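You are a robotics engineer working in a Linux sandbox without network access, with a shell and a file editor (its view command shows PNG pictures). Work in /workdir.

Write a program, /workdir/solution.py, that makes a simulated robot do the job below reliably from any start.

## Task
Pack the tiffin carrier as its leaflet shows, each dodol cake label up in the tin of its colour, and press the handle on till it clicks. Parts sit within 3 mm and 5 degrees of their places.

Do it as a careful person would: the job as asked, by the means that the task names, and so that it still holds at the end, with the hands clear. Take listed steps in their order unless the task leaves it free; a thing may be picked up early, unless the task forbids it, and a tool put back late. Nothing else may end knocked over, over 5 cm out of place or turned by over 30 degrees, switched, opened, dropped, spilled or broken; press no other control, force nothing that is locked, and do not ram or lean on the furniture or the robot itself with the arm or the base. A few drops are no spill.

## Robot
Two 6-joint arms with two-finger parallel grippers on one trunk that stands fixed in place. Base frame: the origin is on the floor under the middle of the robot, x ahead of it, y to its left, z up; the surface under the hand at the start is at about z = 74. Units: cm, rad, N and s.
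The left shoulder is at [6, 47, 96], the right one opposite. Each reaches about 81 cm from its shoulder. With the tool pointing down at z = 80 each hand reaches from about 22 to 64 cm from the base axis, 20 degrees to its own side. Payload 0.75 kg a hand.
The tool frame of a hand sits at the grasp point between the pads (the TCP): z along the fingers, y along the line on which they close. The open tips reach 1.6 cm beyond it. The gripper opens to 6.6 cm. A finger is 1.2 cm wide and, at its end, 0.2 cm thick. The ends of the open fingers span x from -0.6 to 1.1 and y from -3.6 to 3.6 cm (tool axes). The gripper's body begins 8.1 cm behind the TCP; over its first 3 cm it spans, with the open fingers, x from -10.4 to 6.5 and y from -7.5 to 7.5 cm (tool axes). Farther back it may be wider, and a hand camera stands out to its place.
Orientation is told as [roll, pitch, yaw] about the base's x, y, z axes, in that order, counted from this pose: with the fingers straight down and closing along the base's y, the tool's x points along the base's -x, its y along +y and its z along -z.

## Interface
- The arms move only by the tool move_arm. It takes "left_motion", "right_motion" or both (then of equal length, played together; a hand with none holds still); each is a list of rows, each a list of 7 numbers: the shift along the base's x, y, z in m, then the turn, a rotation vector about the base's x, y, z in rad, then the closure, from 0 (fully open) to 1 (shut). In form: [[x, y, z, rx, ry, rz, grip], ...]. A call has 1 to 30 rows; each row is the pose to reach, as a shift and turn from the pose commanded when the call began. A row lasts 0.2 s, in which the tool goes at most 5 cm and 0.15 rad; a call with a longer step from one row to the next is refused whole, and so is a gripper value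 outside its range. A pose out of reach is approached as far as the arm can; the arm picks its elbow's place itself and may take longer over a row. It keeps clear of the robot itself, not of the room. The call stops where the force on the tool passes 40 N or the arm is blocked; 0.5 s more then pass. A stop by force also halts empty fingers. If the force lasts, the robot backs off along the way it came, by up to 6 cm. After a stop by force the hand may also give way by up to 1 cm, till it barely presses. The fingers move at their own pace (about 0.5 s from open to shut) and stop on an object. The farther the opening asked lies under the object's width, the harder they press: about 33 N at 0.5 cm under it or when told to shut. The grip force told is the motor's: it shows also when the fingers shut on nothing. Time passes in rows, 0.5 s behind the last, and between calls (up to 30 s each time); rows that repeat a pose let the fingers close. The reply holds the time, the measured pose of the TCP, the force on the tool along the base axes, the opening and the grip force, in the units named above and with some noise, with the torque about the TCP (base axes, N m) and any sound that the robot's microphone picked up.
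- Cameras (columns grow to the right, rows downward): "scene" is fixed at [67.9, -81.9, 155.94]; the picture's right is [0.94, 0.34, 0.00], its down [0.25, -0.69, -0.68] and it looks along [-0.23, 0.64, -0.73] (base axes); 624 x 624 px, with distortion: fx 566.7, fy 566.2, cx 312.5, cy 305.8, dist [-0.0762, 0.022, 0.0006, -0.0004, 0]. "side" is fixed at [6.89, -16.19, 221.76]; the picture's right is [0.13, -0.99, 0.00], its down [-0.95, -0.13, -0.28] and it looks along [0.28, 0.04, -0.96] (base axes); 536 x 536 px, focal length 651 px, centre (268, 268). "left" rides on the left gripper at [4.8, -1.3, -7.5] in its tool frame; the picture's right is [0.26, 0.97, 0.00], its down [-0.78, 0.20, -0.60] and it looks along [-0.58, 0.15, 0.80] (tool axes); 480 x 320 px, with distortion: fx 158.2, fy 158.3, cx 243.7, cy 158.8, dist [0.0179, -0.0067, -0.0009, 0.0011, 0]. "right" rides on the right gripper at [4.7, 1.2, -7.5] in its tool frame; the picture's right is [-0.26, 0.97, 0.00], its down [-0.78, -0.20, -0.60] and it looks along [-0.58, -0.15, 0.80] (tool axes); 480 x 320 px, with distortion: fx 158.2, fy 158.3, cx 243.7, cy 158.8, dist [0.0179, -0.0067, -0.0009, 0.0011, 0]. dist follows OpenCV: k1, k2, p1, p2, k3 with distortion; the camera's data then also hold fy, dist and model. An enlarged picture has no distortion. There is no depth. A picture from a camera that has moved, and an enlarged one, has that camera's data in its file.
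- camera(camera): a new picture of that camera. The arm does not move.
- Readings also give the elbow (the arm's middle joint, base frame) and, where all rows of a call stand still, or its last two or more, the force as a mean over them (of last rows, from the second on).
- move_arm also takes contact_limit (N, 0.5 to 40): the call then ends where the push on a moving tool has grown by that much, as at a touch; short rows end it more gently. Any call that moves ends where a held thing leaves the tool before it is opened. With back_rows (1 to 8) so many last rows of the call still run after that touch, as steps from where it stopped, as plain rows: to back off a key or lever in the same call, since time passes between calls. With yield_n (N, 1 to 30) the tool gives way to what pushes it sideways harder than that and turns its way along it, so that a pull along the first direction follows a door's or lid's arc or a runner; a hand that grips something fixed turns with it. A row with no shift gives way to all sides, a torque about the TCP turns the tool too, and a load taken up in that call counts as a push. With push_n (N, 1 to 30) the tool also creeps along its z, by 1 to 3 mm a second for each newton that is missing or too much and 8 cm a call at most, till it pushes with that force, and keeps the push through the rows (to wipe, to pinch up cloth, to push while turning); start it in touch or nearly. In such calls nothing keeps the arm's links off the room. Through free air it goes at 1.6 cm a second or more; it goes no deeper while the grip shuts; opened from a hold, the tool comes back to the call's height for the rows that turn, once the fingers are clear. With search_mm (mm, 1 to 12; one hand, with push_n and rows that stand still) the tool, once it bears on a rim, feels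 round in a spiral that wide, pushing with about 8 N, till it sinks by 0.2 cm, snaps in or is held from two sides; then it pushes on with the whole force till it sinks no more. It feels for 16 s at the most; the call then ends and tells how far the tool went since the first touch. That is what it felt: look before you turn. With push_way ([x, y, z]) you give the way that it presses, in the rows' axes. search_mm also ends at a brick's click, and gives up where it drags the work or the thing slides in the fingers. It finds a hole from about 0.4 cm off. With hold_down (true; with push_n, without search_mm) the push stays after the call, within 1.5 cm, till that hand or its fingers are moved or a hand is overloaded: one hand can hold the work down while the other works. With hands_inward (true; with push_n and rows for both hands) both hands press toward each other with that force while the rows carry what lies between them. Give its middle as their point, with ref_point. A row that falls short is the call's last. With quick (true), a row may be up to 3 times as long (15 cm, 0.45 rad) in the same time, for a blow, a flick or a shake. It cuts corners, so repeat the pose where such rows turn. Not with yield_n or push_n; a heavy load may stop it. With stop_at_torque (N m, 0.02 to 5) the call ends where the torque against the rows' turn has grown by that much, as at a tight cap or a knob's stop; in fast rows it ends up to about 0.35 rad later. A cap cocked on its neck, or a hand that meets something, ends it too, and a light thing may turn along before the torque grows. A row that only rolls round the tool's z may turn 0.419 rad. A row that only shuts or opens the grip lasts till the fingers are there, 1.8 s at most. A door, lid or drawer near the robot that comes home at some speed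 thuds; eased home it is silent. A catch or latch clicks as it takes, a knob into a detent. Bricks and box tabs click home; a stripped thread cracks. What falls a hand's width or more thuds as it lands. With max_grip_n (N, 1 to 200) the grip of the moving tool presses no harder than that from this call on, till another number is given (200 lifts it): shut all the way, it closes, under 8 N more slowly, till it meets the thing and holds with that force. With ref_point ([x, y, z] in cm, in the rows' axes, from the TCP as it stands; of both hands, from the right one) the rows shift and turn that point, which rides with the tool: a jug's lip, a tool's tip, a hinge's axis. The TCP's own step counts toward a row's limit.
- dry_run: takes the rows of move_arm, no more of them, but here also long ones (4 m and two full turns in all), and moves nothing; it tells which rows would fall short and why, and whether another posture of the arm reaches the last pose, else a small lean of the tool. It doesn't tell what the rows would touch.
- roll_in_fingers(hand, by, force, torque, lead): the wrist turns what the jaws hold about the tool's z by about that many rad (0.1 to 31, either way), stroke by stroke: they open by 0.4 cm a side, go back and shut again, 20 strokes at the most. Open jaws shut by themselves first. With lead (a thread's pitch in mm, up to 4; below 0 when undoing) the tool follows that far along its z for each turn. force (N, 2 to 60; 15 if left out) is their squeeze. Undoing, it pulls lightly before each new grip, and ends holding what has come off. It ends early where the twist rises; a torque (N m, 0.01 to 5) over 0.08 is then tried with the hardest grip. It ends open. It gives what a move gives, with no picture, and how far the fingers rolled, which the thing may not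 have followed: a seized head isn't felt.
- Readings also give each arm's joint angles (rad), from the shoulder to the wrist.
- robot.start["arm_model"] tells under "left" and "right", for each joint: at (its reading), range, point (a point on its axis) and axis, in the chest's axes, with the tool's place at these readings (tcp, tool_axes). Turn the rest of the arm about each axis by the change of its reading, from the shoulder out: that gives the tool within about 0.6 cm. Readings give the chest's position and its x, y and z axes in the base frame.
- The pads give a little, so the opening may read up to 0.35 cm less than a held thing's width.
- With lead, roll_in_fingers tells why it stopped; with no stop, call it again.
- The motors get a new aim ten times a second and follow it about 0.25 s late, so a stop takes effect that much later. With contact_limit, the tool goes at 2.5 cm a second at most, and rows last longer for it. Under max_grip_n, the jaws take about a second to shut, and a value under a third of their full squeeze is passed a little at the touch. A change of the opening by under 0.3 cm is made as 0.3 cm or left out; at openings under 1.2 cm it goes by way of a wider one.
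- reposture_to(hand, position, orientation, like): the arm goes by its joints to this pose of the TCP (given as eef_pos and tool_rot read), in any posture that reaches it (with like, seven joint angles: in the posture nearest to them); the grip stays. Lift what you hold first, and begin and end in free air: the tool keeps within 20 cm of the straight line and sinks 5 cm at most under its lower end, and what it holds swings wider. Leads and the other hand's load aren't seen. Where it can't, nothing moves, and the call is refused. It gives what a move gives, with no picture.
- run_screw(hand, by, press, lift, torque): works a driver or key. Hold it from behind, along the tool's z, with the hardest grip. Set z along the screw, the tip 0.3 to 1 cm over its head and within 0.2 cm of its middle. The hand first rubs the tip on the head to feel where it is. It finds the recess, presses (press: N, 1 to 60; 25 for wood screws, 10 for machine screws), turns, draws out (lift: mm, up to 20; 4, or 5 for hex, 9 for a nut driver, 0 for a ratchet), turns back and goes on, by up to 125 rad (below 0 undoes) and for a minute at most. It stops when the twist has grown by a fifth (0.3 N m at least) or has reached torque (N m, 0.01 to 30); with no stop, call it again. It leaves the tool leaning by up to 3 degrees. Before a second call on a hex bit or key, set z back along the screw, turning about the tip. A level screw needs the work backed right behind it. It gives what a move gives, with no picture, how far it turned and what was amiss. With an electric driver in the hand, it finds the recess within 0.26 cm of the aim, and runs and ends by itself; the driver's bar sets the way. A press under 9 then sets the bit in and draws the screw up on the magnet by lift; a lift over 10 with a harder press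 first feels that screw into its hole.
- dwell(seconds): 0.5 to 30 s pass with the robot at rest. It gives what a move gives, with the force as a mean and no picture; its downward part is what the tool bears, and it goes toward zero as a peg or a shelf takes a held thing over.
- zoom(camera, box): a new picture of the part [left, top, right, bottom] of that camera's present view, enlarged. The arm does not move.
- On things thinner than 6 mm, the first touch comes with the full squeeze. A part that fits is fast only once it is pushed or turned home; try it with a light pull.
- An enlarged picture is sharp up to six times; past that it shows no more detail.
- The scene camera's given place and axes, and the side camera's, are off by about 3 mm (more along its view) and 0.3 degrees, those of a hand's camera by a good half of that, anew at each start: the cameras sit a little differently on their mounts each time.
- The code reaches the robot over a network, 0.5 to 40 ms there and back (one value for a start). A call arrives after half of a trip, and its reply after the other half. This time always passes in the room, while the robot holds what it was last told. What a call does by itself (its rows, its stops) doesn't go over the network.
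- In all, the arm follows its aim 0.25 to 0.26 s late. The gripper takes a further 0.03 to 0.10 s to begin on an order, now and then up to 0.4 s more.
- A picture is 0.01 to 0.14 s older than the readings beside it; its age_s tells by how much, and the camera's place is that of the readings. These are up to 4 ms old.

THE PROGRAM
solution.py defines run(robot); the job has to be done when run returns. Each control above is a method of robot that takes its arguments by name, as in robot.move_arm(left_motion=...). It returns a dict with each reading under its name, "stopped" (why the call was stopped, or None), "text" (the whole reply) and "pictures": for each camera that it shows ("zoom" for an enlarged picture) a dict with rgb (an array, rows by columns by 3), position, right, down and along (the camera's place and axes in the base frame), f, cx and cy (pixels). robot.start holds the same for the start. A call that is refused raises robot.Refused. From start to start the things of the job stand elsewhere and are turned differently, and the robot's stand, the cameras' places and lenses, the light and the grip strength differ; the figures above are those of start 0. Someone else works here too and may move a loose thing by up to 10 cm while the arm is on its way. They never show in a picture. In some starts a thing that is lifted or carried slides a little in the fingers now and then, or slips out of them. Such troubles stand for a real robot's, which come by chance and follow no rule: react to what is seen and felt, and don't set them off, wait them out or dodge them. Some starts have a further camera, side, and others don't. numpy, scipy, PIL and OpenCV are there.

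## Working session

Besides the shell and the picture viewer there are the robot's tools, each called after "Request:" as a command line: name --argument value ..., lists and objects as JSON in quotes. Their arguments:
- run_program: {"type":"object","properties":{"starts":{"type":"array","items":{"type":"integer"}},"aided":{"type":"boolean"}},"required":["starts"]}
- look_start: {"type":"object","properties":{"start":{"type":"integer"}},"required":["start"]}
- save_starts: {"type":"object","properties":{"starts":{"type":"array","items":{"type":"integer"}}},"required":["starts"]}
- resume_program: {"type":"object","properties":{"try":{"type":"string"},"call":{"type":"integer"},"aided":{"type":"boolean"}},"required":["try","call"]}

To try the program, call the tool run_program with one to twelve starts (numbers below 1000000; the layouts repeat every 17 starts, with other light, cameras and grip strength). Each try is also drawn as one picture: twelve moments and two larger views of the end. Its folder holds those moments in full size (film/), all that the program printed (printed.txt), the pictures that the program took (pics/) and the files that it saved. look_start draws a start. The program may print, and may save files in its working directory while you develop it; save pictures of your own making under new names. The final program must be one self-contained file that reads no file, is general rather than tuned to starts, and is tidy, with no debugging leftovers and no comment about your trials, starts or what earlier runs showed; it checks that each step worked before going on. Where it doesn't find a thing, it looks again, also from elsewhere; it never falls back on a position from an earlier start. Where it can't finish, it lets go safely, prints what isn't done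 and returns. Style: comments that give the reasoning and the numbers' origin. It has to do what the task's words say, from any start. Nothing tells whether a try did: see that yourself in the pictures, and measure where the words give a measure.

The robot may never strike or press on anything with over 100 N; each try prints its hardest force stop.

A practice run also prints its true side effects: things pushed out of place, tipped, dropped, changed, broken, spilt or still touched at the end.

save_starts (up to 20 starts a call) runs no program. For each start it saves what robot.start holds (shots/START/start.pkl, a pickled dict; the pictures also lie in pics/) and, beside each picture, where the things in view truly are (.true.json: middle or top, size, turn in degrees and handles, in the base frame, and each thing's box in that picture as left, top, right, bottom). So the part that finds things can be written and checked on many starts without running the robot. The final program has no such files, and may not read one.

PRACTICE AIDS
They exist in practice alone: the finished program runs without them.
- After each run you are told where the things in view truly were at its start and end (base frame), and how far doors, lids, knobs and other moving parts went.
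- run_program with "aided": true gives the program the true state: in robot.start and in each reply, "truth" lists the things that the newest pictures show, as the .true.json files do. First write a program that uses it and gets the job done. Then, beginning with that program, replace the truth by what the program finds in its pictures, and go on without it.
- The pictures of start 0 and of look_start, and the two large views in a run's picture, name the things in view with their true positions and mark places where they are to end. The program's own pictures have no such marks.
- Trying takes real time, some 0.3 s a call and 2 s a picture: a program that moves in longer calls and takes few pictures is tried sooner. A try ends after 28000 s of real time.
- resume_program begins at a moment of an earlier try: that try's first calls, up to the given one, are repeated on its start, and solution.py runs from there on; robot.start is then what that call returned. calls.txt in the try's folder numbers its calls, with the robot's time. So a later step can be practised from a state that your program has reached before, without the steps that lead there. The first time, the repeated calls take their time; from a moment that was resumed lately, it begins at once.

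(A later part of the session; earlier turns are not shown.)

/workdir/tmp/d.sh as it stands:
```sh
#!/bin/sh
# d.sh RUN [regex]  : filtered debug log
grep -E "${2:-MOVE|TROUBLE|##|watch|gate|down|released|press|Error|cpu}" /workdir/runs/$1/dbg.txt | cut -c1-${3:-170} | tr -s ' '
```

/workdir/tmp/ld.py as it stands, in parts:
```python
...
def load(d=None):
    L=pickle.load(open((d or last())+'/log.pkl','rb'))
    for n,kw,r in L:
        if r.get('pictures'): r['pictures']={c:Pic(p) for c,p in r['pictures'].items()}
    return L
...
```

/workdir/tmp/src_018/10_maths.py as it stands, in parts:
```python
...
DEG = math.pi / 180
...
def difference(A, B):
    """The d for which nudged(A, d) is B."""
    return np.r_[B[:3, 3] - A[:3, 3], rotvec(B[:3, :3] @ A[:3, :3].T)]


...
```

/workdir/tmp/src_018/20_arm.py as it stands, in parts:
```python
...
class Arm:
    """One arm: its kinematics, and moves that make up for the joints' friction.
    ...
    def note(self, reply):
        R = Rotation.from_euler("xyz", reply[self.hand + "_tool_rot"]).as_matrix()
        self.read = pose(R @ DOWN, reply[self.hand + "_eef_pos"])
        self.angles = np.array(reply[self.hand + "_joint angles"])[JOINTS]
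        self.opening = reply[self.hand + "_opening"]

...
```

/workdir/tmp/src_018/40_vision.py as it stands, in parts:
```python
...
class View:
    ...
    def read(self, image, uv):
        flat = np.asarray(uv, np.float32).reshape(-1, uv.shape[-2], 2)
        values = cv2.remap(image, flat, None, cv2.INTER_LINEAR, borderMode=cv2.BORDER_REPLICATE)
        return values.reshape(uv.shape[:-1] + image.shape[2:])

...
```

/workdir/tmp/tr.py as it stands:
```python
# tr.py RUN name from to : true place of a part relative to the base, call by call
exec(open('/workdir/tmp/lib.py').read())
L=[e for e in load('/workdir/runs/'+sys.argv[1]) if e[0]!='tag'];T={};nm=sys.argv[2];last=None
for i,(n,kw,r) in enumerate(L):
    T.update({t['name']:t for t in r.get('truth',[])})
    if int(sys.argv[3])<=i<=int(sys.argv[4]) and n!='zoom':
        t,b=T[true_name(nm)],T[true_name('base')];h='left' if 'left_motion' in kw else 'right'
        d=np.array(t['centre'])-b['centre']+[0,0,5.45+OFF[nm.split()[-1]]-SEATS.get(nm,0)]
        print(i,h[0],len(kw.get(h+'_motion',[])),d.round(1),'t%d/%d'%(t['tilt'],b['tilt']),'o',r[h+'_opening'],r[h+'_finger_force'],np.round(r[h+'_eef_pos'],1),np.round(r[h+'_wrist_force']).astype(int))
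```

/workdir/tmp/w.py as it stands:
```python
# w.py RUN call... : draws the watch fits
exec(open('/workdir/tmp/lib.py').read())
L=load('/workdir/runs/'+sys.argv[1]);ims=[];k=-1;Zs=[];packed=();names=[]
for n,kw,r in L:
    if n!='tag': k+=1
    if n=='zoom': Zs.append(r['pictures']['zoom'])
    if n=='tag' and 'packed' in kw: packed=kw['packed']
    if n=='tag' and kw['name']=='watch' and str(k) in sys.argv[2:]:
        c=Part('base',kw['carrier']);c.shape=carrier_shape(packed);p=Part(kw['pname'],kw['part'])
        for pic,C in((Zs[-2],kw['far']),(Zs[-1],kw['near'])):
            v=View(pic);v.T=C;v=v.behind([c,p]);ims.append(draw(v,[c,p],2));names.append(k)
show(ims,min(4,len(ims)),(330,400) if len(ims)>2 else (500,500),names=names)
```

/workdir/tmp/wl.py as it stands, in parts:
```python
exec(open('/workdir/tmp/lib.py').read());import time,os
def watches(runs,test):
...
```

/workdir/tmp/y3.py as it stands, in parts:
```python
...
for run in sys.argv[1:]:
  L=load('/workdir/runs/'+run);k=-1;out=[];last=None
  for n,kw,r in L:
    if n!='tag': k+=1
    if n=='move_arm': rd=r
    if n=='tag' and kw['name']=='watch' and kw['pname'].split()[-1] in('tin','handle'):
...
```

View /workdir/tmp/m1.png

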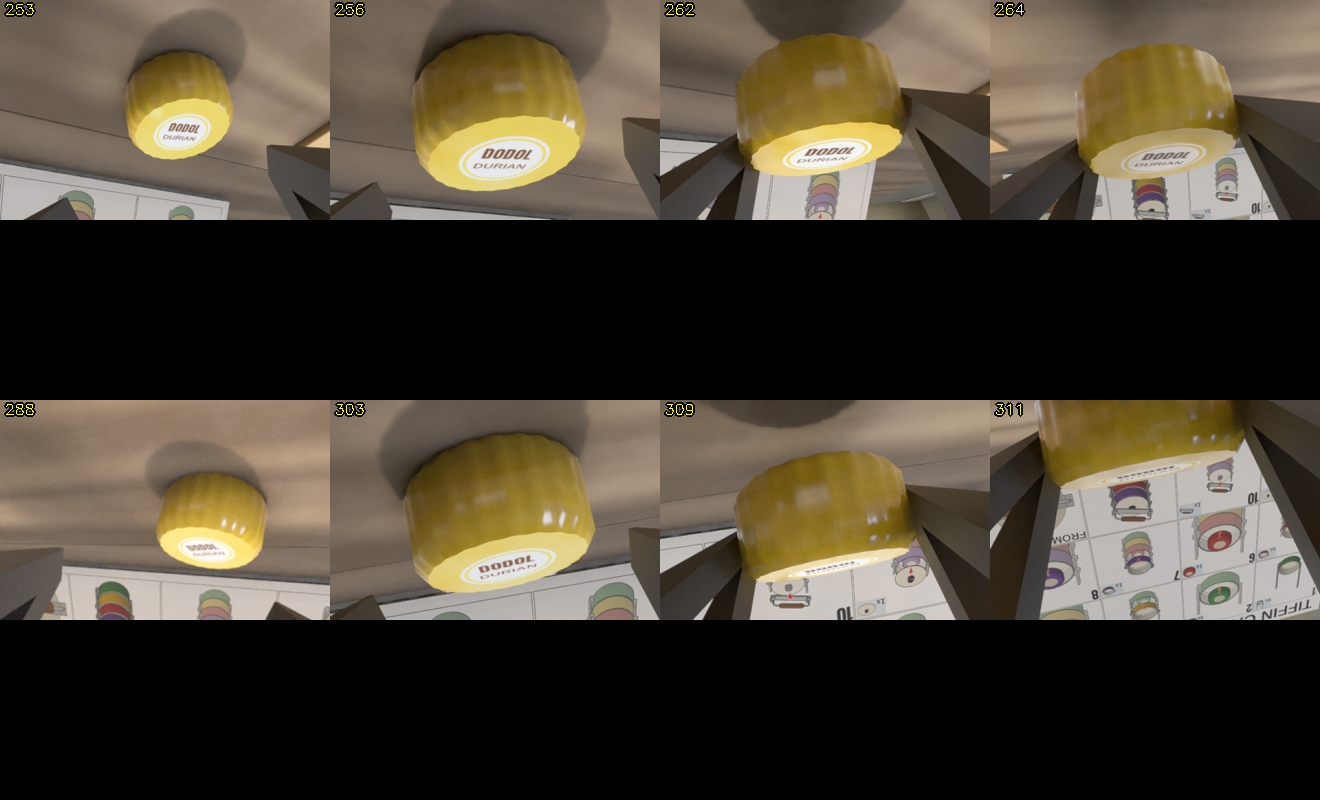

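```bash
cd /workdir; cat src/70_plan.py
```

```text
# ----------------------------------------------------------------------------
# Planning: grasps, places, and what to move next
# ----------------------------------------------------------------------------
# Costs are reckoned in relays: 1 is as bad as picking a part up once more.

PAD = 0.7  # the middle of the pads lies this far beyond the TCP
HOVER = 9.0  # from here a hand's camera sees all of a part, with room for it to lie 3 cm off
UPRIGHT_REACH = 56.0  # from the shoulder, for an upright tool at table height and hovering over it
PLATFORM_FRONT, PLATFORM_TOP = 16.5, 86.0  # as the fixed cameras show it
# approach, held: the tool's pose in the part's axes before and after the fingers shut.
# width: what the opening may then read. hover: how far back the first look is taken.
Grasp = namedtuple("Grasp", "approach held width cost hover", defaults=[HOVER])
Move = namedtuple("Move", "name arm grasp goal final cost")


def tool_axes(roll, lean=0):
    """Fingers down, rolled about the upright and leant about the closing line (degrees)."""
    return turn(Z * roll * DEG) @ DOWN @ turn(Y * lean * DEG)


def grasp_at(pad, R, width, cost, tip=np.zeros(3)):
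    """The pads round the point pad. On a thin wall the tool may come in turned by the
    rotation vector tip, since the pads swing the part into line as they shut."""
    return Grasp(*(pose(Q, pad - PAD * Q[:, 2]) for Q in (turn(tip) @ R, R)), width, cost)


def wall_grasps(leans, final):
    """On a tin's wall, away from its lugs; tipped outward only, which lifts the tin's far side."""
    for where in (90, 270) if final else np.add.outer((90, 270), (-58, -45, -23, 0, 23, 45, 58)).flat:
        for side, lean, tip in itertools.product((-90, 90), leans, (0,) if final else (0, 10, 20)):
            out = heading(where * DEG)
            yield grasp_at(WALL * out - 1.3 * math.cos(lean * DEG) * Z, tool_axes(where + side, lean),
                           (0.08, 0.9), abs(lean) / 130 + tip / 70, np.cross(Z, out) * tip * DEG)


def handle_grasps(leans, final):
    """On a handle that lies on either side: across its grip or, if only to move it, on its bar."""
    for roll, up, lean in itertools.product((0, 180), (-1, 1), leans):
        for slant in (0, 10, 20) if final else (0, -12, 12, 24):  # above 0 from the grip's side
            R = turn(X * up * (slant - 90) * DEG) @ tool_axes(roll, lean)
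            # The grip's axis lies 0.95 over the table; the shut fingers end 0.1 over it, or higher.
            corner = 1.15 * abs(R[1, 1]) + 0.6 * abs(R[1, 0])
            beyond = min((0.85 - corner) / abs(R[1, 2]), 0.75)
            if beyond > 0.35:
                yield grasp_at(GRIP_HEIGHT * Z + (beyond - 0.9) * R[:, 2], R, (1.4, 2.1),
                               abs(lean) / (260 if final else 130) + abs(slant) / 80)
        for tip in () if final else (0, 15, 30):
            yield grasp_at(np.array([0, 0.35 * up, 0.2]), turn(X * -up * math.pi / 2) @ tool_axes(roll, lean),
                           (0.08, 0.8), 0.1 + abs(lean) / 130 + tip / 90, X * -up * tip * DEG)


def round_grasps(kind, leans, final):
    """On the lid's knob, or across a cake: high up to pack it, since the fingers widen and the tin is narrow."""
    for roll, lean in itertools.product(range(0, 360, 15), leans):
        height, width = ((1.85 - abs(lean) / 130, (1.7, 2.4)) if kind == "lid"
                         else (-0.45 if final else -0.9, (5.0, 5.9)))
        yield grasp_at(Z * height, tool_axes(roll, lean), width, abs(lean) / 130)


@functools.cache
def grasps(kind, final):
    """The ways to hold a kind of part; final ones suit putting it in the carrier.

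    A leaning tool reaches up to 15 cm farther, but only an upright one passes between the straps. The
    handle is packed with a level tool, and there the lean spares the wrist a bend of over 90 degrees.
    """
    leans = (0, -14, 14, -27, 27, -38, 38, -48, 48)[:9 if not final else 7 if kind == "handle" else 1]
    found = (wall_grasps(leans, final) if kind in ("tin", "base") else
             handle_grasps(leans, final) if kind == "handle" else round_grasps(kind, leans, final))
    points, opening = KINDS[kind].shape.cloud, KINDS[kind].opening
    if kind == "base":
        return list(filter(None, (past_straps(grasp, points[points[:, 2] > 0.5], opening) for grasp in found)))
    return [grasp for grasp in found if all(hand_gap(gripper_shape(opening, side), T, points, False) > 0.7
                                            for side in (-1, 1) for T in grasp[:2])]


def past_straps(grasp, straps, opening):
    """A grasp on the base if the gripper clears its straps all the way in and out, priced by that room.

    Till the first look the tool may be 2.5 cm off, so that look is taken from where it has 3 cm.
    """
    def gaps(T, opening, distances):
        return [min(hand_gap(gripper_shape(opening, side), backed(T, d), straps) for side in (-1, 1)) for d in distances]

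    if min(gaps(grasp.held, opening, range(0, 20, 2))) < 0.7:
        return None
    distances = np.arange(3.0, 22, 1.5)
    wide = gaps(grasp.approach, FULL_OPENING, distances)
    least = min(wide + gaps(grasp.approach, opening, range(3)))
    hover = max(d + 1.5 for d, gap in zip(distances, wide) if gap < 3 or d < HOVER)
    return grasp._replace(cost=grasp.cost + 0.3 * max(2.5 - least, 0), hover=hover) if least > 1.2 else None


def hand_gap(shape, T, points, fingers=True):
    """The least distance, up to 9 cm, from a gripper at T to points."""
    local = moved(inverse(T), points)
    local = local[norm(local + 9 * Z, axis=1) < 20]
    return min(solid.distance(local).min(initial=9) for solid in shape.solids[0 if fingers else 2:])


def arm_gap(arm, shape, T, points):
    elbow, wrist, _ = arm.links(arm.solve(T))
    return min(hand_gap(shape, T, points), from_segment(points, elbow, wrist).min(initial=9) - FOREARM_RADIUS)


def platform_gap(points):
    """The points' least distance from the platform that the robot stands on."""
    return np.maximum(points[:, 0] - PLATFORM_FRONT, points[:, 2] - PLATFORM_TOP).min()


def by_cost(costs, most):
    """The indices of the lowest finite costs, in order."""
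    finite = np.flatnonzero(np.isfinite(costs))
    return zip(*np.unravel_index(finite[np.argsort(costs.flat[finite], kind="stable")[:most]], costs.shape))


def entry_height(part):
    """How far over its seat a part is 2 cm clear of the straps' tips."""
    return STRAP_TOP + 2 - part.shape.cloud[:, 2].min() - SEATS[part.name]


def way_in(part, tool):
    """Poses that the right tool passes on its way to the pose tool, where part is seated, and away from it."""
    return [backed(tool, 7 if part.kind == "handle" else 2)] + [
        shifted(tool, Z * height) for height in np.linspace(0, entry_height(part), 4)]


class Planner:
    """Chooses moves, on its own copy of the table.

    Where the base is set out, neither arm reaches over it with an upright tool.
    So it is first brought to a site within the right arm's reach; that arm
    packs, while the left one brings the tins over and watches from the side.
    """

    def __init__(self, cell, site=None):
        self.cell, self.left, self.right = cell, cell.left, cell.right
        self.parts = {name: copy.copy(part) for name, part in cell.parts.items()}
        self.carrier, self.begun, self.seats = self.parts["base"], bool(cell.packed), {}
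        self.steps = [name for name in SEATS if name in self.parts]
        self.site = self.carrier.T[:3, 3] if site is None else site
        grid = corners(np.arange(20, 76, 1.5), np.arange(-66, 66, 1.5), [0])
        self.grid = grid[(grid[:, :2] @ cell.area[:, :2].T + cell.area[:, 2]).max(1) < -3]

    def others(self, *ignored):
        names = [part.name for part in ignored]
        return [part for part in self.parts.values() if part.name not in names]

    def overhang(self, arm, part, Ts):
        """For an array of tool poses, how much farther out than part the gripper stands."""
        points = moved(Ts, gripper_shape(part.sizes.opening, arm.side).hull.vertices)
        return (self.cell.beyond(points).max(-1) - max(self.cell.beyond(part.points).max(), 0)).clip(0)

    def shunned(self, arm, part, Ts):
        """Tool poses within some 25 degrees of one that led to trouble cost more: a retry should differ."""
        return sum(0.4 * np.exp(-((Ts - T)[:, :3, :3] ** 2).sum((1, 2)) / 0.4)
                   for name, hand, T in self.cell.failures if name == part.name and hand is arm)

    def fits(self, arm, part, grasp, T, obstacles):
        """Whether the arm can come in to T along its fingers, clear of the table and of obstacles."""
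        if not (arm.reaches(T) and arm.reaches(backed(T, grasp.hover))):
            return False
        shape = gripper_shape(part.sizes.opening, arm.side)
        if any(moved(T, solid.vertices)[:, 2].min() < TABLE + BOARD[2] + 1 for solid in shape.solids[2:]):
            return False
        if min(platform_gap(moved(backed(T, d), shape.hull.vertices)) for d in (0, grasp.hover)) < 1:
            return False
        for solid in finger_shape(grasp.width[0]).solids:  # a fingertip may just brush the surface
            tip = min(moved(T, solid.vertices), key=lambda p: p[2])
            if tip[2] < np.nan_to_num(self.cell.floor(tip[None], 0.3), nan=TABLE + BOARD[2]) - 0.15:
                return False
        points = np.vstack([np.zeros((0, 3))] + [other.points for other in obstacles])
        return all(arm_gap(arm, shape, backed(T, d), points) > 1.2 for d in (0, HOVER / 2, HOVER))

    def seat(self, part, grasp):
        """The cost and the pose of part in the carrier, turned to leave the gripper the most room."""
        key = part.name, part.round or id(grasp)
        if key not in self.seats:
            carrier, options = self.carrier, [(np.inf, np.eye(4))]
            home = upright(carrier.T[:3, 3] + Z * SEATS[part.name], yaw_of(carrier.T))
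            straps = carrier.points[carrier.shape.cloud[:, 2] > max(SEATS[part.name] + 2, 0.5)]
            points = np.vstack([straps] + [other.points for other in self.others(part, carrier)])
            shape = gripper_shape(part.sizes.opening, self.right.side)
            towards = unit((self.left.shoulder - home[:3, 3]) * [1, 1, 0])
            for yaw in range(0, 360, 6 if part.round else 180):
                tool = home @ pose(turn(Z * yaw * DEG)) @ grasp.held
                way = way_in(part, tool)
                if all(self.right.reaches(T) for T in way):
                    gap = min(arm_gap(self.right, shape, T, points) for T in way)
                    in_view = max(0, (backed(tool, 10) - home)[:3, 3] @ towards)
                    if gap > 0.4:
                        options.append((self.right.effort(tool) + max(0, 1.8 - gap) + 0.1 * in_view, tool))
            self.seats[key] = min(options, key=lambda option: option[0])
        cost, tool = self.seats[key]
        return cost, tool @ inverse(grasp.held)

    def direct(self, part, T, ignored=()):
        """The move that takes part from T straight into the carrier, if there is one."""
        table = grasps(part.kind, True)
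        Ts = T @ np.array([grasp.approach for grasp in table])
        costs = self.right.effort(Ts) + self.shunned(self.right, part, Ts)
        costs += [grasp.cost + self.seat(part, grasp)[0] for grasp in table]
        costs[self.overhang(self.right, Part(part.name, T), Ts) > 0.5] = np.inf
        for k, in by_cost(costs, len(table)):
            if self.fits(self.right, part, table[k], Ts[k], self.others(part, *ignored)):
                return Move(part.name, self.right, table[k], self.seat(part, table[k])[1], True, 0)
        return None

    def hampers(self, site, p, kind):
        """Whether a carrier at site is in the right arm's way to a part at p.

        The gripper's body spans up to 8 cm, and the forearm is lower than the straps for 22 cm.
        """
        p, site = p * [1, 1, 0], site * [1, 1, 0]
        elbow = p + 22 * unit((self.right.shoulder - p) * [1, 1, 0])
        return from_segment(site, p, elbow) < (16 if kind == "tin" else 13)

    def places(self, part, costs, yaws, kept):
        """Poses for part at the grid's points, their costs, and where each other part is in the way.

        costs and yaws are told for each point; the parts in kept may not be moved aside.
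        """
        finite = np.isfinite(costs)
        yaws = np.broadcast_to(yaws, (len(costs), np.shape(yaws)[-1]))[finite]
        spots, costs = (np.repeat(k[finite], yaws.shape[1], 0) for k in (self.grid, costs))
        Ts = upright(spots, yaws.ravel()) @ part.flat(np.zeros(3), 0)
        floors = self.cell.floor(moved(Ts, part.footprint), 0.9)
        costs = costs + 0.5 * np.isnan(floors)  # set on a board's edge, a part tips a little
        Ts[:, 2, 3] += np.nan_to_num(floors, nan=TABLE + BOARD[2])
        discs, blocked = moved(Ts, part.discs)[:, :, None, :2], {}
        for other in self.others(part):
            gap = (norm(discs - moved(other.T, other.discs)[:, :2], axis=-1).min((1, 2))
                   - part.sizes.span - other.sizes.span)
            blocked[other] = gap < 2.0
            price = np.inf if other in kept or other is self.carrier else 1.3
            costs = costs + 0.3 * np.exp(-gap.clip(0) / 3) + np.where(blocked[other], price, 0)
        return Ts, costs, blocked

    def spots(self, part, costs, kept):
        if part is not self.carrier:
            costs = np.where(self.hampers(self.site, self.grid, part.kind), np.inf, costs)
        return self.places(part, costs, np.arange(0, 360, 15) * DEG, kept)

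    def nearer(self, part, kept):
        """Places from which the right arm can take part with an upright tool."""
        right = self.right.distance(self.grid)
        reach = UPRIGHT_REACH + (WALL if part.kind in ("tin", "base") else 1)
        costs = np.where((right < reach) & (right > 28), 0.03 * (right - 52).clip(0), np.inf)
        return self.spots(part, costs, kept)

    def aside(self, part, kept, reserved):
        """Places away from the points reserved; best where the right arm alone reaches them."""
        right, left = self.right.distance(self.grid), self.left.distance(self.grid)
        costs = (1.0 * (right > UPRIGHT_REACH - 1) + 0.7 * ((left < 70) & (right < UPRIGHT_REACH + 12))
                 + 0.004 * norm((self.grid - part.middle)[:, :2], axis=1))
        room = part.sizes.span + np.ptp(part.discs[:, 0]) / 2 + 10  # 10: any other part's half length and a gap
        nearest = np.minimum(left, right)
        apart = norm((self.grid[:, None] - reserved)[..., :2], axis=-1).min(1)
        costs[(nearest > UPRIGHT_REACH + 4) | (nearest < 28) | (apart < room)] = np.inf
        return self.spots(part, costs, kept)

    def holds(self, arm, part):
        """(arm, grasp, cost) with which the arm can pick part up: the cheapest six of each lean."""
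        table, found = grasps(part.kind, False), {}
        Ts = part.T @ np.array([grasp.approach for grasp in table])
        costs = arm.effort(Ts) + 0.15 * self.overhang(arm, part, Ts) + self.shunned(arm, part, Ts)
        costs += [grasp.cost for grasp in table]
        for k, in by_cost(costs, len(table)):
            alike = found.setdefault(round(math.asin(abs(Ts[k, 2, 0])) / (12 * DEG)), [])
            if len(alike) < 6 and self.fits(arm, part, table[k], Ts[k], self.others(part)):
                alike.append((arm, table[k], costs[k]))
        return sum(found.values(), [])

    def relay(self, part, places, useful=None):
        """The cheapest move of part to one of places, and the parts that are in its way there."""
        holds = [hold for arm in self.cell.arms for hold in self.holds(arm, part)]
        (Ts, costs, blocked), useless = places, set()
        open_places, = np.nonzero(np.isfinite(costs))
        table = np.full((len(holds), len(Ts)), np.inf)
        for row, (arm, grasp, cost) in zip(table, holds):
            row[open_places] = cost + costs[open_places] + arm.effort(Ts[open_places] @ grasp.held)
        for h, k in by_cost(table, 3000):
            (arm, grasp, cost), blockers = holds[h], [other for other in blocked if blocked[other][k]]
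            if k not in useless and self.fits(arm, part, grasp, Ts[k] @ grasp.held, self.others(part, *blockers)):
                if useful is None or useful(part, Ts[k], blockers):
                    return Move(part.name, arm, grasp, Ts[k], False, 1 + cost), blockers
                useless.add(k)
        return None, []

    def way(self, part, reserved=(), useful=None):
        """The move that brings part nearer or, with points reserved, out of their way.

        If something lies on its best place, the move that clears that comes first.
        """
        kept = self.others() if len(reserved) > 1 else []
        while True:
            places = self.aside(part, kept, reserved) if reserved else self.nearer(part, kept)
            move, blockers = self.relay(part, places, useful)
            if not blockers:
                return move
            clearing = [self.way(other, [*reserved, move.goal[:3, 3]]) for other in blockers]
            if all(clearing):
                return clearing[0]
            kept += [other for other, way in zip(blockers, clearing) if not way]

    def best_yaw(self, p):
        """The straps stand side by side as seen from the left arm."""
        return bearing(self.left.shoulder - p) + math.pi / 2

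    def site_costs(self, p, slack):
        """For the carrier at points p. The right arm must reach over its straps, the left
        one must come near enough to watch, and there must be room for a tin where both reach."""
        shared = self.grid[(self.right.distance(self.grid) < UPRIGHT_REACH + 3) & (self.left.distance(self.grid) < 68)]
        room = (~self.hampers(p[:, None], shared, "tin")).sum(1)
        right, left = self.right.distance(p), self.left.distance(p)
        return np.where((right > 37 - slack) & (right < 50.5 + slack) & (left < 95 + slack) & (room > 6 - 3 * slack),
                        0.01 * np.abs(right - 45) + 0.04 * (left - 82).clip(0) + np.exp(-room / 20), np.inf)

    @property
    def sited(self):
        """Whether the carrier stands fit for packing; once packing has begun it is left where it is."""
        T, p = self.carrier.T, self.carrier.T[:3, 3]
        return self.begun or bool(
            tilt_of(T) < 2.5 * DEG and np.isfinite(self.site_costs(p[None], 2.0)[0])
            and abs(wrap(yaw_of(T) - self.best_yaw(p), math.pi)) < 30 * DEG
            and not any(self.hampers(p, other.middle, other.kind) for other in self.others(self.carrier)
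                        if norm((p - self.site)[:2]) > 3))

    def next_move(self):
        if self.sited:
            self.site, part = self.carrier.T[:3, 3], self.parts[self.steps[0]]
            return self.direct(part, part.T) or self.way(part, useful=self.direct)
        here = np.where(norm((self.grid - self.site)[:, :2], axis=1) < 1, 0, np.inf)
        places = self.places(self.carrier, here, self.best_yaw(self.site) + DEG * np.r_[-18:19:9, 162:199:9], [])
        blockers = [other for other, where in places[2].items()
                    if where.all() or self.hampers(self.site, other.middle, other.kind)]
        if blockers:
            return next(filter(None, (self.way(other, [self.site]) for other in blockers)), None)
        move, blockers = self.relay(self.carrier, places)
        return move if move and not blockers else self.way(self.carrier)

    def make_room(self):
        """When there is no move for the part that is due: its neighbours go aside, or else it comes nearer."""
        part = self.parts[self.steps[0]] if self.sited else self.carrier
        near = sorted(self.others(part, self.carrier), key=lambda other: norm(other.middle - part.middle))
        moves = (self.way(other, [part.middle]) for other in near if norm(other.middle - part.middle) < 16)
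        return next(filter(None, moves), None) or self.way(part)

    def rehearse(self, most):
        """The cost of all that is left to do; infinite if it gets stuck or comes to more than most."""
        cost = 0
        while self.steps:
            move = self.next_move()
            if move is None or cost + move.cost > most:
                return np.inf
            cost += move.cost
            self.parts[move.name].T, self.seats = move.goal, {}
            if move.final:
                self.begun = True
                del self.parts[self.steps.pop(0)]
        return cost

    def choose_site(self):
        """The level site, of those that look best and lie 4 cm apart, whose rehearsal costs least."""
        costs = self.site_costs(self.grid, 0)
        costs[np.isnan(self.cell.floor(self.grid[:, None] + circle(RIM, 0), 0.9))] = np.inf
        looks = costs + sum(1.0 * self.hampers(self.grid, part.middle, part.kind) for part in self.others(self.carrier))
        best, site = 2 * len(self.parts), None  # more than two relays for each part is going in circles
        for _ in range(20):
            k = looks.argmin()
            if looks[k] + 3 < best:  # the base and two tins at least have to be brought
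                cost = costs[k] + Planner(self.cell, self.grid[k]).rehearse(best - costs[k])
                best, site = (cost, self.grid[k]) if cost < best else (best, site)
            looks[norm(self.grid - self.grid[k], axis=1) < 4] = np.inf
        return site
```

```bash
cd /workdir; sed -n 60,135p src/30_shapes.py; sh tmp/d.sh 018_start103 "MOVE|TROUBLE|sight|hold|DONE|grasp|opening|watch|gate|down|released" 200 | awk '$1>=500 && $1<=560' | cut -c1-120 | head -30; python tmp/tr.py 018_start103 "red cake" 380 700 | awk '{k=$4 $5 $6 $7; if (k!=p) print; p=k}' | tail -12 | cut -c1-130
```

```text
class Shape:
    """The edges by which a part is recognised, and the bodies that hide things.

    An edge sample is a point, its tangent, the way to its lighter side (zero
    if either may be lighter), a direction from which alone it shows (zero if
    from any), and whether it tells the part's turn about its own axis.
    """

    def __init__(self):
        self.samples, self.barrels, self.solids = np.zeros((0, 13)), np.zeros((0, 8)), []

    def cloud(self):
        """Points on the shape, about 6 mm apart, to measure clearances to."""
        points = np.vstack([self.samples[:, :3], self.barrels[:, :3]] + [s.vertices for s in self.solids])
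        return points[np.unique(np.round(points / 0.6), axis=0, return_index=True)[1]]

    def hedge(self):
        """Points 2 cm apart or less all over the bodies of a shape that has no edges."""
        points = np.vstack([np.linspace(a, b, 7) for solid in self.solids
                            for a, b in itertools.combinations(solid.vertices, 2)])
        return points[np.unique(np.round(points / 1.5), axis=0, return_index=True)[1]]

    def hull(self):
        """A coarse convex body round the shape, to measure a carried part's clearances from."""
        ways = corners(*[(-1, 0, 1)] * 3)
        return Solid(self.cloud[np.unique((self.cloud @ ways.T).argmax(0))])

    def plain(self):
        """What of the shape looks the same at any turn about its axis."""
        shape = Shape()
        shape.samples, shape.barrels = self.samples[self.samples[:, 12] == 0], self.barrels
        shape.solids = [solid for solid in self.solids if isinstance(solid, Wall)]
        return shape

    def add(self, points, tangents, lighter=0, facing=0, keyed=False):
        blank = np.zeros_like(points)
        self.samples = np.vstack([self.samples, np.c_[points, blank + tangents, blank + lighter,
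                                                      blank + facing, blank[:, 0] + keyed]])

    def line(self, a, b, gap=0.25, facing=0):
        a, b = np.array(a, float), np.array(b, float)
        count = max(1, round(norm(b - a) / gap))
        self.add(a + np.outer((np.arange(count) + 0.5) / count, b - a), unit(b - a), 0, facing, True)

    def loop(self, points, gap=0.25):
        for a, b in zip(points, np.roll(points, 1, 0)):
            self.line(a, b, gap)

    def ring(self, radius, z, count, lighter=0, facing=0):
        """lighter: +1 outside, -1 inside; facing: +1 its near half only, -1 its far half."""
        out = circle(1, 0, count)
        self.add(out * radius + Z * z, np.cross(Z, out), lighter * out, facing * out)

    def box(self, xs, ys, zs, gap=0.25):
        c = corners(xs, ys, zs)
        for i in range(8):
            for bit in (1, 2, 4):
                if not i & bit:
                    self.line(c[i], c[i | bit], gap)
        self.solids.append(Solid(c))

    def barrel(self, a, b, radius, gap=0.4, end_radius=None):
        """A cylinder or slim cone from a to b, known by its two outlines."""
        a, b = np.array(a, float), np.array(b, float)
        count, growth = max(1, round(norm(b - a) / gap)), (end_radius or radius) - radius
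        share = (np.arange(count)[:, None] + 0.5) / count
        rows = np.c_[a + share * (b - a), 0 * share + unit(b - a), radius + share * growth,
                     0 * share + growth / norm(b - a)]
        self.barrels = np.vstack([self.barrels, rows])

    def include(self, other, height):
        """Take in another shape, raised by height. It has some play, so its small keyed edges count less."""
502 watch [57 33 58 54] 3 dt=0.32 rel[0.12 0.57 -0.14 t3/0 y0]
502 grasp slid 0.38 swung 4
505 watch [54 28 60 58] 3 dt=0.30 rel[0.11 0.67 0.16 t3/0 y0]
505 gate 0 h=9.5 0.15 0.47 t0.8 c0.3
508 watch [56 22 48 60] 2 dt=0.20 rel[0.06 0.39 0.33 t5/0 y0]
508 gate 1 h=5.1 0.32 0.15 t0.4 c0.3
511 watch [56 22 47 61] 3 dt=0.16 rel[0.04 0.34 0.47 t6/0 y0]
511 gate 1 h=5.1 0.12 0.20 t0.4 c0.3
516 watch [49 26 43 49] 4 dt=0.41 rel[-0.04 0.04 0.32 t7/2 y0]
516 gate 2 h=1.2 0.16 -0.25 t0.3 c0.6
526 watch [50 13 33 47] 1 dt=0.28 rel[-0.19 0.33 0.43 t6/2 y0]
526 gate 3 h=0.1 0.40 0.47 t0.2 c0.8
528 TROUBLE the right arm stopped in row 3 (right hand): the force on the tool passed its limit at 40 N (the readings ar
533 hold purple cake 0.64 d=(0.10 0.11 -0.12|-1.2 -0.2 -0.0) vs[-0.3 0.2 0.2 t9/7 y0]
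542 MOVE purple cake right final=True lean=0 level=True [29.7 2.7 76.6] -> [ 48.2 -34.9 89.8] vs[-0.3 0.2 -0.0 t0/0 y0]
546 sight purple cake 0.73 d=(-0.23 -0.09 0.04|0.1 -0.6 -0.0)
548 sight purple cake 0.75 d=(0.11 -0.07 -0.02|-0.1 0.2 -0.0)
551 at grasp d=(-0.08 0.14 0.14|0.4 -0.0 0.2)
552 opening 5.45 force 4.2
554 hold purple cake 0.75 d=(0.03 -0.14 0.03|0.5 -0.3 -0.0) vs[-0.5 0.3 -0.0 t1/1 y0]
554 grasp slid 0.15 swung 1
560 watch [58 33 58 41] 2 dt=0.57 rel[0.01 1.21 0.20 t3/0 y0]
560 grasp slid 0.30 swung 9
651 r 3 [ 0.  -0.2 -0.1] t11/11 o 5.41 3.3 [ 52.8 -38.6  90. ] [-3  0 15]
652 r 3 [ 0.  -0.3 -0.1] t11/11 o 5.41 2.1 [ 52.7 -38.6  90. ] [ 5  1 13]
653 r 3 [ 0.  -0.2 -0.1] t11/11 o 5.41 3.6 [ 52.8 -38.6  90. ] [ 9  1 14]
654 r 3 [ 0.  -0.3 -0.1] t11/11 o 5.41 2.8 [ 53.  -38.5  90. ] [-10  -2  18]
660 r 3 [ 0.  -0.2 -0.1] t11/11 o 5.41 2.9 [ 52.9 -38.1  90. ] [-13  -5  20]
661 r 3 [ 0.  -0.3 -0.1] t11/11 o 5.41 2.6 [ 53.1 -38.1  90. ] [-10  -3  23]
662 r 3 [ 0.1 -0.3 -0.1] t12/12 o 5.41 2.9 [ 53.2 -38.   90. ] [ 5  1 18]
663 r 3 [ 0.  -0.2 -0.1] t11/11 o 5.41 2.9 [ 53.2 -38.   90. ] [-5 -1 17]
665 r 3 [ 0.1 -0.3 -0.1] t11/11 o 5.41 2.4 [ 53.1 -38.1  90. ] [ 4  2 14]
670 r 3 [ 0.  -0.3 -0.1] t11/11 o 5.43 0.0 [ 53.1 -38.2  90. ] [-1  1 12]
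671 r 5 [ 0.1 -0.3 -0. ] t10/10 o 5.87 0.1 [ 52.5 -38.7  90.4] [-6 -1 -2]
672 r 8 [ 0.4 -0.5  0. ] t0/0 o 6.0 0.1 [ 52.8 -38.9  98.1] [ 0  0 -4]
```

```bash
cd /workdir; sh tmp/d.sh 018_start103 "watch|gate" 200 | awk '$1>=560 && $1<=600' | cut -c1-90 | head -16; python tmp/w.py 018_start103 502 508 516 560
```

```text
560 watch [58 33 58 41] 2 dt=0.57 rel[0.01 1.21 0.20 t3/0 y0]
565 watch [55 22 55 61] 4 dt=0.33 rel[-0.21 1.26 0.22 t7/0 y0]
565 gate 0 h=9.5 0.47 0.43 t0.8 c0.2
568 watch [56 26 40 63] 2 dt=0.20 rel[-0.18 1.23 0.43 t8/0 y0]
568 gate 0 h=9.5 0.15 0.14 t0.7 c0.3
572 watch [56 14 45 61] 2 dt=0.57 rel[-0.25 0.66 0.34 t8/0 y0]
572 gate 1 h=5.1 0.56 -0.35 t0.8 c0.2
575 watch [57 15 26 61] 3 dt=0.12 rel[-0.31 0.58 0.46 t9/0 y0]
575 gate 1 h=5.1 0.16 0.10 t0.1 c0.1
580 watch [44 24 38 50] 2 dt=0.35 rel[-0.06 0.31 0.30 t9/3 y0]
580 gate 2 h=1.2 0.27 -0.38 t0.6 c0.7
583 watch [47 20 38 51] 2 dt=0.44 rel[-0.42 0.87 0.23 t9/2 y0]
583 gate 2 h=1.2 0.58 -0.04 t0.5 c0.4
586 watch [41 27 39 48] 2 dt=0.33 rel[-0.27 0.37 0.30 t9/4 y0]
586 gate 2 h=1.2 0.17 -0.05 t0.1 c0.2
596 watch [41 1 34 51] 1 dt=0.16 rel[-0.35 0.58 0.40 t7/6 y0]
```

View /workdir/tmp/m1.png

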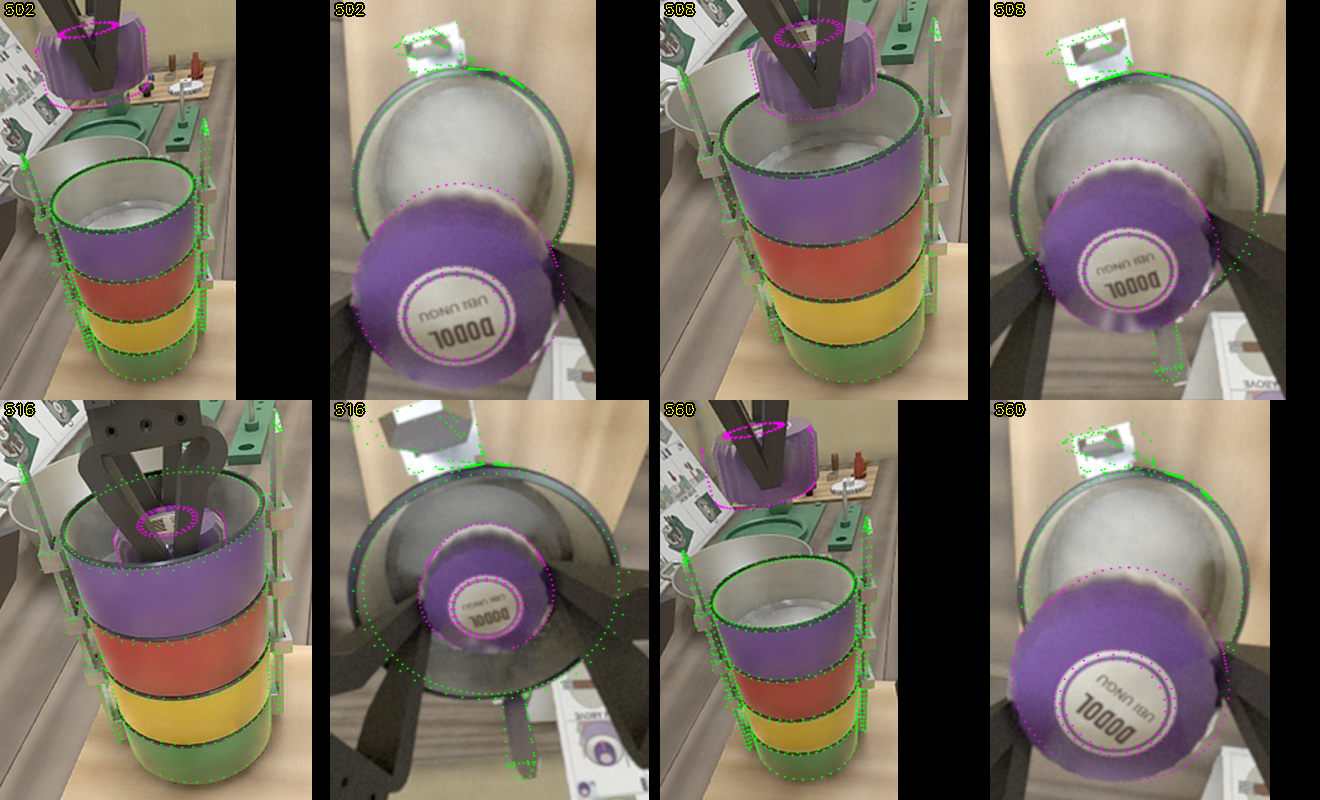

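```bash
cd /workdir; cat > tmp/y5.py <<'E'
exec(open('/workdir/tmp/lib.py').read())
for run in sys.argv[1:]:
  L=load('/workdir/runs/'+run);out=[];last=None;G={}
  class RB: start=L[0][2]
  a=Arm(RB(),'right')
  for n,kw,r in L:
    if n=='move_arm': a.note(r)
    if n=='tag' and kw['name']=='watch':
        G.setdefault(kw['pname'],[]).append(difference(a.read,kw['tool']))
  print(run[9:],' | '.join(''.join(w[0] for w in m.split())+' '+' '.join('%.0f~%.0f'%(np.median(k),np.ptp(k)) for k in (np.array(v)[:,3:]/DEG).T) for m,v in G.items()).replace('-0','0'))
E
python tmp/y5.py 018_start{101,103,104,106,107,5012,5030,5033} 013_start{104,105,108,109}; for r in 101 103 104 107; do grep -B1 "err=" runs/018_start$r/dbg.txt | grep -o "|[^)]*) vs" | awk 'NR%2==0' | tr -d '|)vs' | tr '\n' ';'; echo; done
```

```text
101 gc -1~0 -1~0 1~2 | yt -1~0 -1~0 1~1 | yc -1~3 -1~1 2~3 | rt -1~1 -1~0 2~1 | rc -1~5 -2~4 -1~3 | pt -1~1 -1~1 1~2 | pc -1~2 -2~4 0~2 | l -1~1 -2~2 0~0 | h -1~0 -2~3 0~3
103 gc -1~0 -2~0 0~1 | yt -1~1 -2~0 -1~1 | yc -1~1 -2~1 0~2 | rt -1~0 -2~0 -1~1 | rc -2~4 -2~3 -2~3 | pt -3~2 -1~2 2~1 | pc -8~10 -7~17 0~8 | l -7~4 -5~5 -2~2 | h -3~0 0~1 -2~2
104 gc 2~0 -2~0 2~1 | yt 2~2 0~2 2~1 | yc 2~2 -2~2 3~0 | rt 1~2 1~3 1~1 | rc 0~5 -3~2 2~2 | pt 2~1 -1~0 1~1 | pc 3~1 -2~1 1~0 | l 2~1 -2~2 1~1 | h 0~4 -4~3 -2~6
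106 gc 0~1 1~2 -6~8 | yt 0~2 0~3 -8~13 | yc 0~2 0~2 -10~2 | rt 0~1 0~1 -10~1 | rc 1~4 0~4 -9~1 | pt 0~3 0~6 -6~6 | pc 0~3 -1~5 -5~1 | l 0~1 -1~2 -5~1 | h -1~2 -5~8 -2~4
107 gc 1~0 -2~0 -1~1 | yt 1~2 -2~1 0~1 | yc 2~1 -2~0 0~1 | rt 2~0 -2~0 0~1 | rc 1~1 -2~2 0~1 | pt 0~2 -2~2 1~1 | pc 2~1 -2~4 1~1 | l 1~0 -2~0 1~0 | h -1~2 -1~0 0~1
5012 gc 1~0 -1~0 0~0 | yt 2~0 -1~0 0~1 | yc 1~1 -2~1 1~2 | rt 1~0 -1~0 0~1 | rc 1~1 -2~1 -1~1 | pt 2~0 -1~0 2~1 | pc 2~2 -1~1 0~1 | l 2~1 -2~1 -1~1 | h 1~1 0~1 -2~3
5030 gc 2~0 0~0 -3~3 | yt 2~0 0~0 -2~1
5033 gc -1~0 -2~0 -1~1 | yt 0~1 -2~0 -1~1 | yc -1~1 -2~0 -2~1 | rt -1~1 -2~0 -2~1 | rc -1~1 -2~1 -2~1 | pt -1~0 -2~2 -2~2 | pc -1~1 -3~2 -2~2 | l -1~1 -2~2 -1~3 | h -2~1 -1~1 0~3
104 gc 2~1 -2~0 1~1 | yt 2~1 -1~0 2~1 | yc 2~2 -2~1 3~3 | rt 2~1 -2~0 2~1 | rc 3~1 -2~0 2~1 | pt 2~0 -2~0 4~2 | pc 3~2 -2~2 3~1 | l 2~1 -1~2 3~1 | h 2~1 -5~1 -1~2
105 gc 2~0 0~0 -1~1 | yt 2~1 0~0 -1~1 | yc 3~1 0~0 -1~2 | rt 2~0 0~0 -1~1 | rc 2~3 -1~3 -1~2 | pt 3~2 0~0 1~1 | pc 3~2 -2~3 0~1 | l 2~2 -1~2 -1~2 | h 1~0 2~1 -1~2
108 gc -1~1 -4~0 6~2 | yt -2~0 -4~0 5~1 | yc -1~1 -4~0 6~2 | rt -2~0 -4~0 5~1 | rc -2~1 -4~2 5~1 | pt -2~1 -3~1 3~1 | pc -1~1 -4~3 4~1 | l -2~0 -4~0 3~1 | h 3~6 0~5 3~2
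109 gc -2~0 -1~0 3~2 | yt -2~0 -2~0 4~1 | yc -2~3 -2~1 2~1 | rt -2~0 -2~0 3~1 | rc -3~3 -1~2 3~2 | pt -2~2 -1~1 4~1 | pc -1~3 -3~4 4~1 | l 1~2 -5~2 4~1 | h 0~2 -2~2 2~3
-0.8 -0.5 -0.0 ;-0.9 -0.9 0.1 ;-0.5 -0.9 2.4 ;-0.4 -0.7 3.3 ;-0.9 -0.7 -0.0 ;0.8 -1.9 0.3 ;-0.7 -0.9 3.0 ;-0.2 -1.1 2.9 ;0.3 -1.4 -0.5 ;-0.6 -0.8 3.4 ;-0.4 -0.8 2.1 ;-1.3 -2.0 -0.7 ;-0.4 -1.5 3.3 ;-0.2 -0.9 2.2 ;-0.8 -0.6 -0.0 ;-1.1 0.5 2.6 ;3.0 4.2 0.9 ;
-1.0 -2.1 -0.0 ;1.3 -1.7 1.8 ;-1.7 -2.3 -0.0 ;0.5 -1.4 0.8 ;1.2 -1.8 0.3 ;1.4 -1.6 0.2 ;0.9 -1.2 0.7 ;1.6 -1.8 -2.8 ;-0.1 -2.8 -1.0 ;0.1 -1.4 0.8 ;0.3 -2.3 1.4 ;1.4 -1.6 -2.7 ;1.7 -1.8 -2.7 ;0.1 -2.1 -0.9 ;0.1 -2.2 -0.9 ;-4.3 4.4 0.8 ;1.5 -0.5 1.3 ;-1.0 0.2 -0.4 ;0.6 2.8 -0.2 ;-3.8 0.2 -0.0 ;-2.2 3.2 0.6 ;-2.9 -0.4 0.6 ;
0.8 -1.2 -0.2 ;1.7 -0.1 2.2 ;0.7 -1.1 -0.2 ;0.4 -1.3 -0.1 ;2.2 -2.5 -0.2 ;2.5 0.4 2.4 ;1.9 2.2 1.0 ;3.2 0.6 1.1 ;2.7 -0.3 0.5 ;2.8 -1.6 1.4 ;2.2 1.9 1.1 ;3.3 0.7 1.1 ;2.8 -0.4 1.8 ;2.2 -1.4 -0.2 ;2.0 -1.8 -0.2 ;1.8 -1.6 0.0 ;1.7 -0.9 1.7 ;2.5 -1.3 1.9 ;2.0 -0.3 2.1 ;0.7 -2.1 0.1 ;-0.1 -1.1 1.4 ;2.0 -1.2 1.8 ;4.4 1.0 2.9 ;
-1.4 -1.7 0.1 ;0.1 -3.1 0.4 ;1.0 -2.0 0.2 ;1.4 -0.9 1.5 ;-0.6 -2.1 0.1 ;-0.6 -1.4 3.0 ;2.2 -0.5 1.9 ;1.3 -1.8 0.2 ;-1.4 -1.2 3.5 ;2.2 -0.6 0.5 ;-0.7 -2.0 0.1 ;-1.6 -0.9 3.5 ;1.4 -1.6 0.4 ;0.7 -2.3 0.9 ;0.6 -1.7 0.9 ;0.4 -1.8 1.0 ;-0.4 0.5 1.0 ;
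```

```bash
cd /workdir; sed -n 108,166p src/50_survey.py; sed -n 135,160p src/30_shapes.py; cat tmp/ed.py; python tmp/s.py 018_start50 | cut -c1-200 | grep -v untracked | head -30
```

```text
        yield shares[k, spot], upright(grid[spot], yaws[k])
        shares[:, norm(grid - grid[spot], axis=1) < 2 * BOARD[0]] = 0


def colour_costs(colour, blend):
    """For each of the four colours, by how many degrees it suits worse than the best.

    What is seen is a mix of the true colour with blend, so it is the way from blend that counts in
    the plane of hue and saturation; the less, the nearer to blend the colour is.
    """
    def away(hue, saturation):
        return saturation * heading(hue * DEG) - blend[1] * heading(blend[0] * DEG)

    seen = away(*colour[:2])
    angles = {name: abs(wrap(bearing(seen) - bearing(away(*pure)))) / DEG for name, pure in COLOURS.items()}
    return {name: (angle - min(angles.values())) * min(norm(seen) / 0.3, 1) for name, angle in angles.items()}




def name_costs(view, part):
    """The names that the colours allow a part of this kind and pose, each with how ill it suits (degrees of hue)."""
    def at(points):
        return view.colour(points, part)

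    front = heading(bearing(moved(inverse(part.T), view.camera[:3, 3])) + np.linspace(-0.9, 0.9, 21))
    if part.keyed:
        wall = RIM * front - 1.2 * Z
        costs = colour_costs(at(wall) if view.shows(moved(part.T, wall), part).mean() > 0.3 else WOOD, WOOD)
        names = {"base" if colour == "green" else colour + " tin": cost for colour, cost in costs.items()}
        allowed = at(-4.7 * front - 0.8 * Z)[1] < 0.38  # it is white inside
    elif part.kind == "cake":  # where glare pales its top, the side tells
        colour = max(at(circle(2.0, 0)), at(CAKE_RADIUS * front - 0.7 * Z), key=lambda seen: min(seen[1], 0.2))
        names = {colour + " cake": cost for colour, cost in colour_costs(colour, (0, 0)).items()}
        allowed = at(circle(1.1, 0))[1] < min(0.35, colour[1] - 0.1)  # its label is white
    elif part.kind == "lid":
        knob, disc = at(circle(0.5, 1.9)), at(circle(3.8, 0.3))
        names, allowed = {"lid": 0}, knob[2] < 0.8 * disc[2] and disc[1] < 0.3
    else:
        grip = at(np.outer(np.linspace(-3, 3, 13), X) + GRIP_HEIGHT * Z)
        steel = at(corners([-5.9, -5.5, 5.5, 5.9], [math.copysign(0.9, part.T[2, 1])], [0.3, 0.7, 1.1]))
        names, allowed = {"handle": 0}, abs(wrap(grip[0] - 22, 360)) < 20 and grip[1] > max(steel[1] + 0.1, 0.2)
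        #D dbg_handle(part, grip, steel)
    return {name: cost for name, cost in names.items() if allowed and cost < 45}


def best_names(evidence, names):
    """Share names out among things so that they suit best; None for a thing that another name suits nearly as well.

    The evidence on each thing is a list of name costs, one from each view of it.
    """
    def total(order):
        return sum(costs.get(name, 60) for name, views in zip(order, evidence) for costs in views)

    best, *others = sorted(itertools.permutations(names, len(evidence)), key=total)
    return [name if all(order[k] == name or total(order) > total(best) + 12 for order in others) else None
            for k, name in enumerate(best)]


        """Take in another shape, raised by height. It has some play, so its small keyed edges count less."""
        kept = (other.samples[:, 12] == 0) | (np.arange(len(other.samples)) % 5 == 0)
        self.samples = np.vstack([self.samples, other.samples[kept] + height * np.eye(13)[2]])
        self.barrels = np.vstack([self.barrels, other.barrels + height * np.eye(8)[2]])
        self.solids += [solid.raised(height) for solid in other.solids]

    def edges(self, eye):
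        """All samples as seen from eye (in the part's axes), and which of them show."""
        middle, axis, radius, flare = np.split(self.barrels, [3, 6, 7], 1)
        sight = np.cross(axis, np.cross(eye - middle, axis))
        lean = (radius / norm(sight, axis=1, keepdims=True)).clip(0, 1)
        outs = [lean * unit(sight) + side * np.sqrt(1 - lean ** 2) * np.cross(axis, unit(sight)) for side in (-1, 1)]
        s = np.vstack([self.samples] + [np.c_[middle + radius * out, axis + flare * out, np.zeros((len(out), 7))]
                                        for out in outs])
        return s, (((eye - s[:, :3]) * s[:, 9:12]).sum(1) >= 0) & ~self.hides(s[:, :3], eye, -0.02)

    def hides(self, points, eye, grow):
        hidden = np.zeros(len(points), bool)
        for solid in self.solids:
            hidden |= solid.hides(points, eye, grow)
        return hidden

def sub(f,a,b):
    f='/workdir/src/'+[g for g in __import__('os').listdir('/workdir/src') if g.startswith(str(f))][0]
    s=open(f).read();assert s.count(a)==1,(f,s.count(a),a);open(f,'w').write(s.replace(a,b))
def subdef(f,name,new):
    """replace a whole def (top level or method)"""
    import re
    f='/workdir/src/'+[g for g in __import__('os').listdir('/workdir/src') if g.startswith(str(f))][0]
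    L=open(f).read().split('\n');i=[k for k,l in enumerate(L) if re.match(r'( {4})?def %s[(]'%name,l)];assert len(i)==1,(name,i);i=i[0]
    ind=len(L[i])-len(L[i].lstrip());j=i+1
    while j<len(L) and (not L[j].strip() or len(L[j])-len(L[j].lstrip())>ind): j+=1
    while not L[j-1].strip(): j-=1
    L[i:j]=new.strip('\n').split('\n') if new else []
    open(f,'w').write('\n'.join(L))
5012 | lid/r 
   yc/r base/r 
   GC:6<0> yt/l YT:8<1> YC 
  286 NOTE reseat [ 0.1 -0.06 0. ] true[0.0 0.0 0.0 t0]
  :6<0> rt/l 
  303 T left hand's camera does not show the red tin where it was
   rt/l RT:8<1> RC:6<0> pt/l PT:5<0> PC:4<1> LID:3<1> HANDLE p12*:2<0> n=681
5030 | handle/r base/r gc/r GC:7<1> yt/l YT:9<1> yc/r 
  267 T right arm stopped in row 2 (right hand): the force on the tool passed its limit at 43 N (the readings ar
   yc/l 
  288 T left hand's camera does not show the yellow cake where it was
   yc/r 
  315 T right arm stopped in row 4 (right hand): the force on the tool passed its limit at 41 N (the readings ar
  321 T right arm stopped in row 7 (right hand): the force on the tool passed its limit at 40 N (the readings ar
  327 T right arm stopped in row 6 (right hand): the force on the tool passed its limit at 40 N (the readings ar
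   n=339
5033 | lid/r base/r 
  51 T right arm stopped in row 6 (right hand): the held thing left the tool; the commanded pose is now the meas
   base/r GC:7<1> yt/l YT:8<1> YC:6<1> rt/l RT:6<1> RC:5<0> pt/l PT:6<1> PC:4<1> LID:4<1> handle/r HANDLE p12 p16*:4<0> n=697
```

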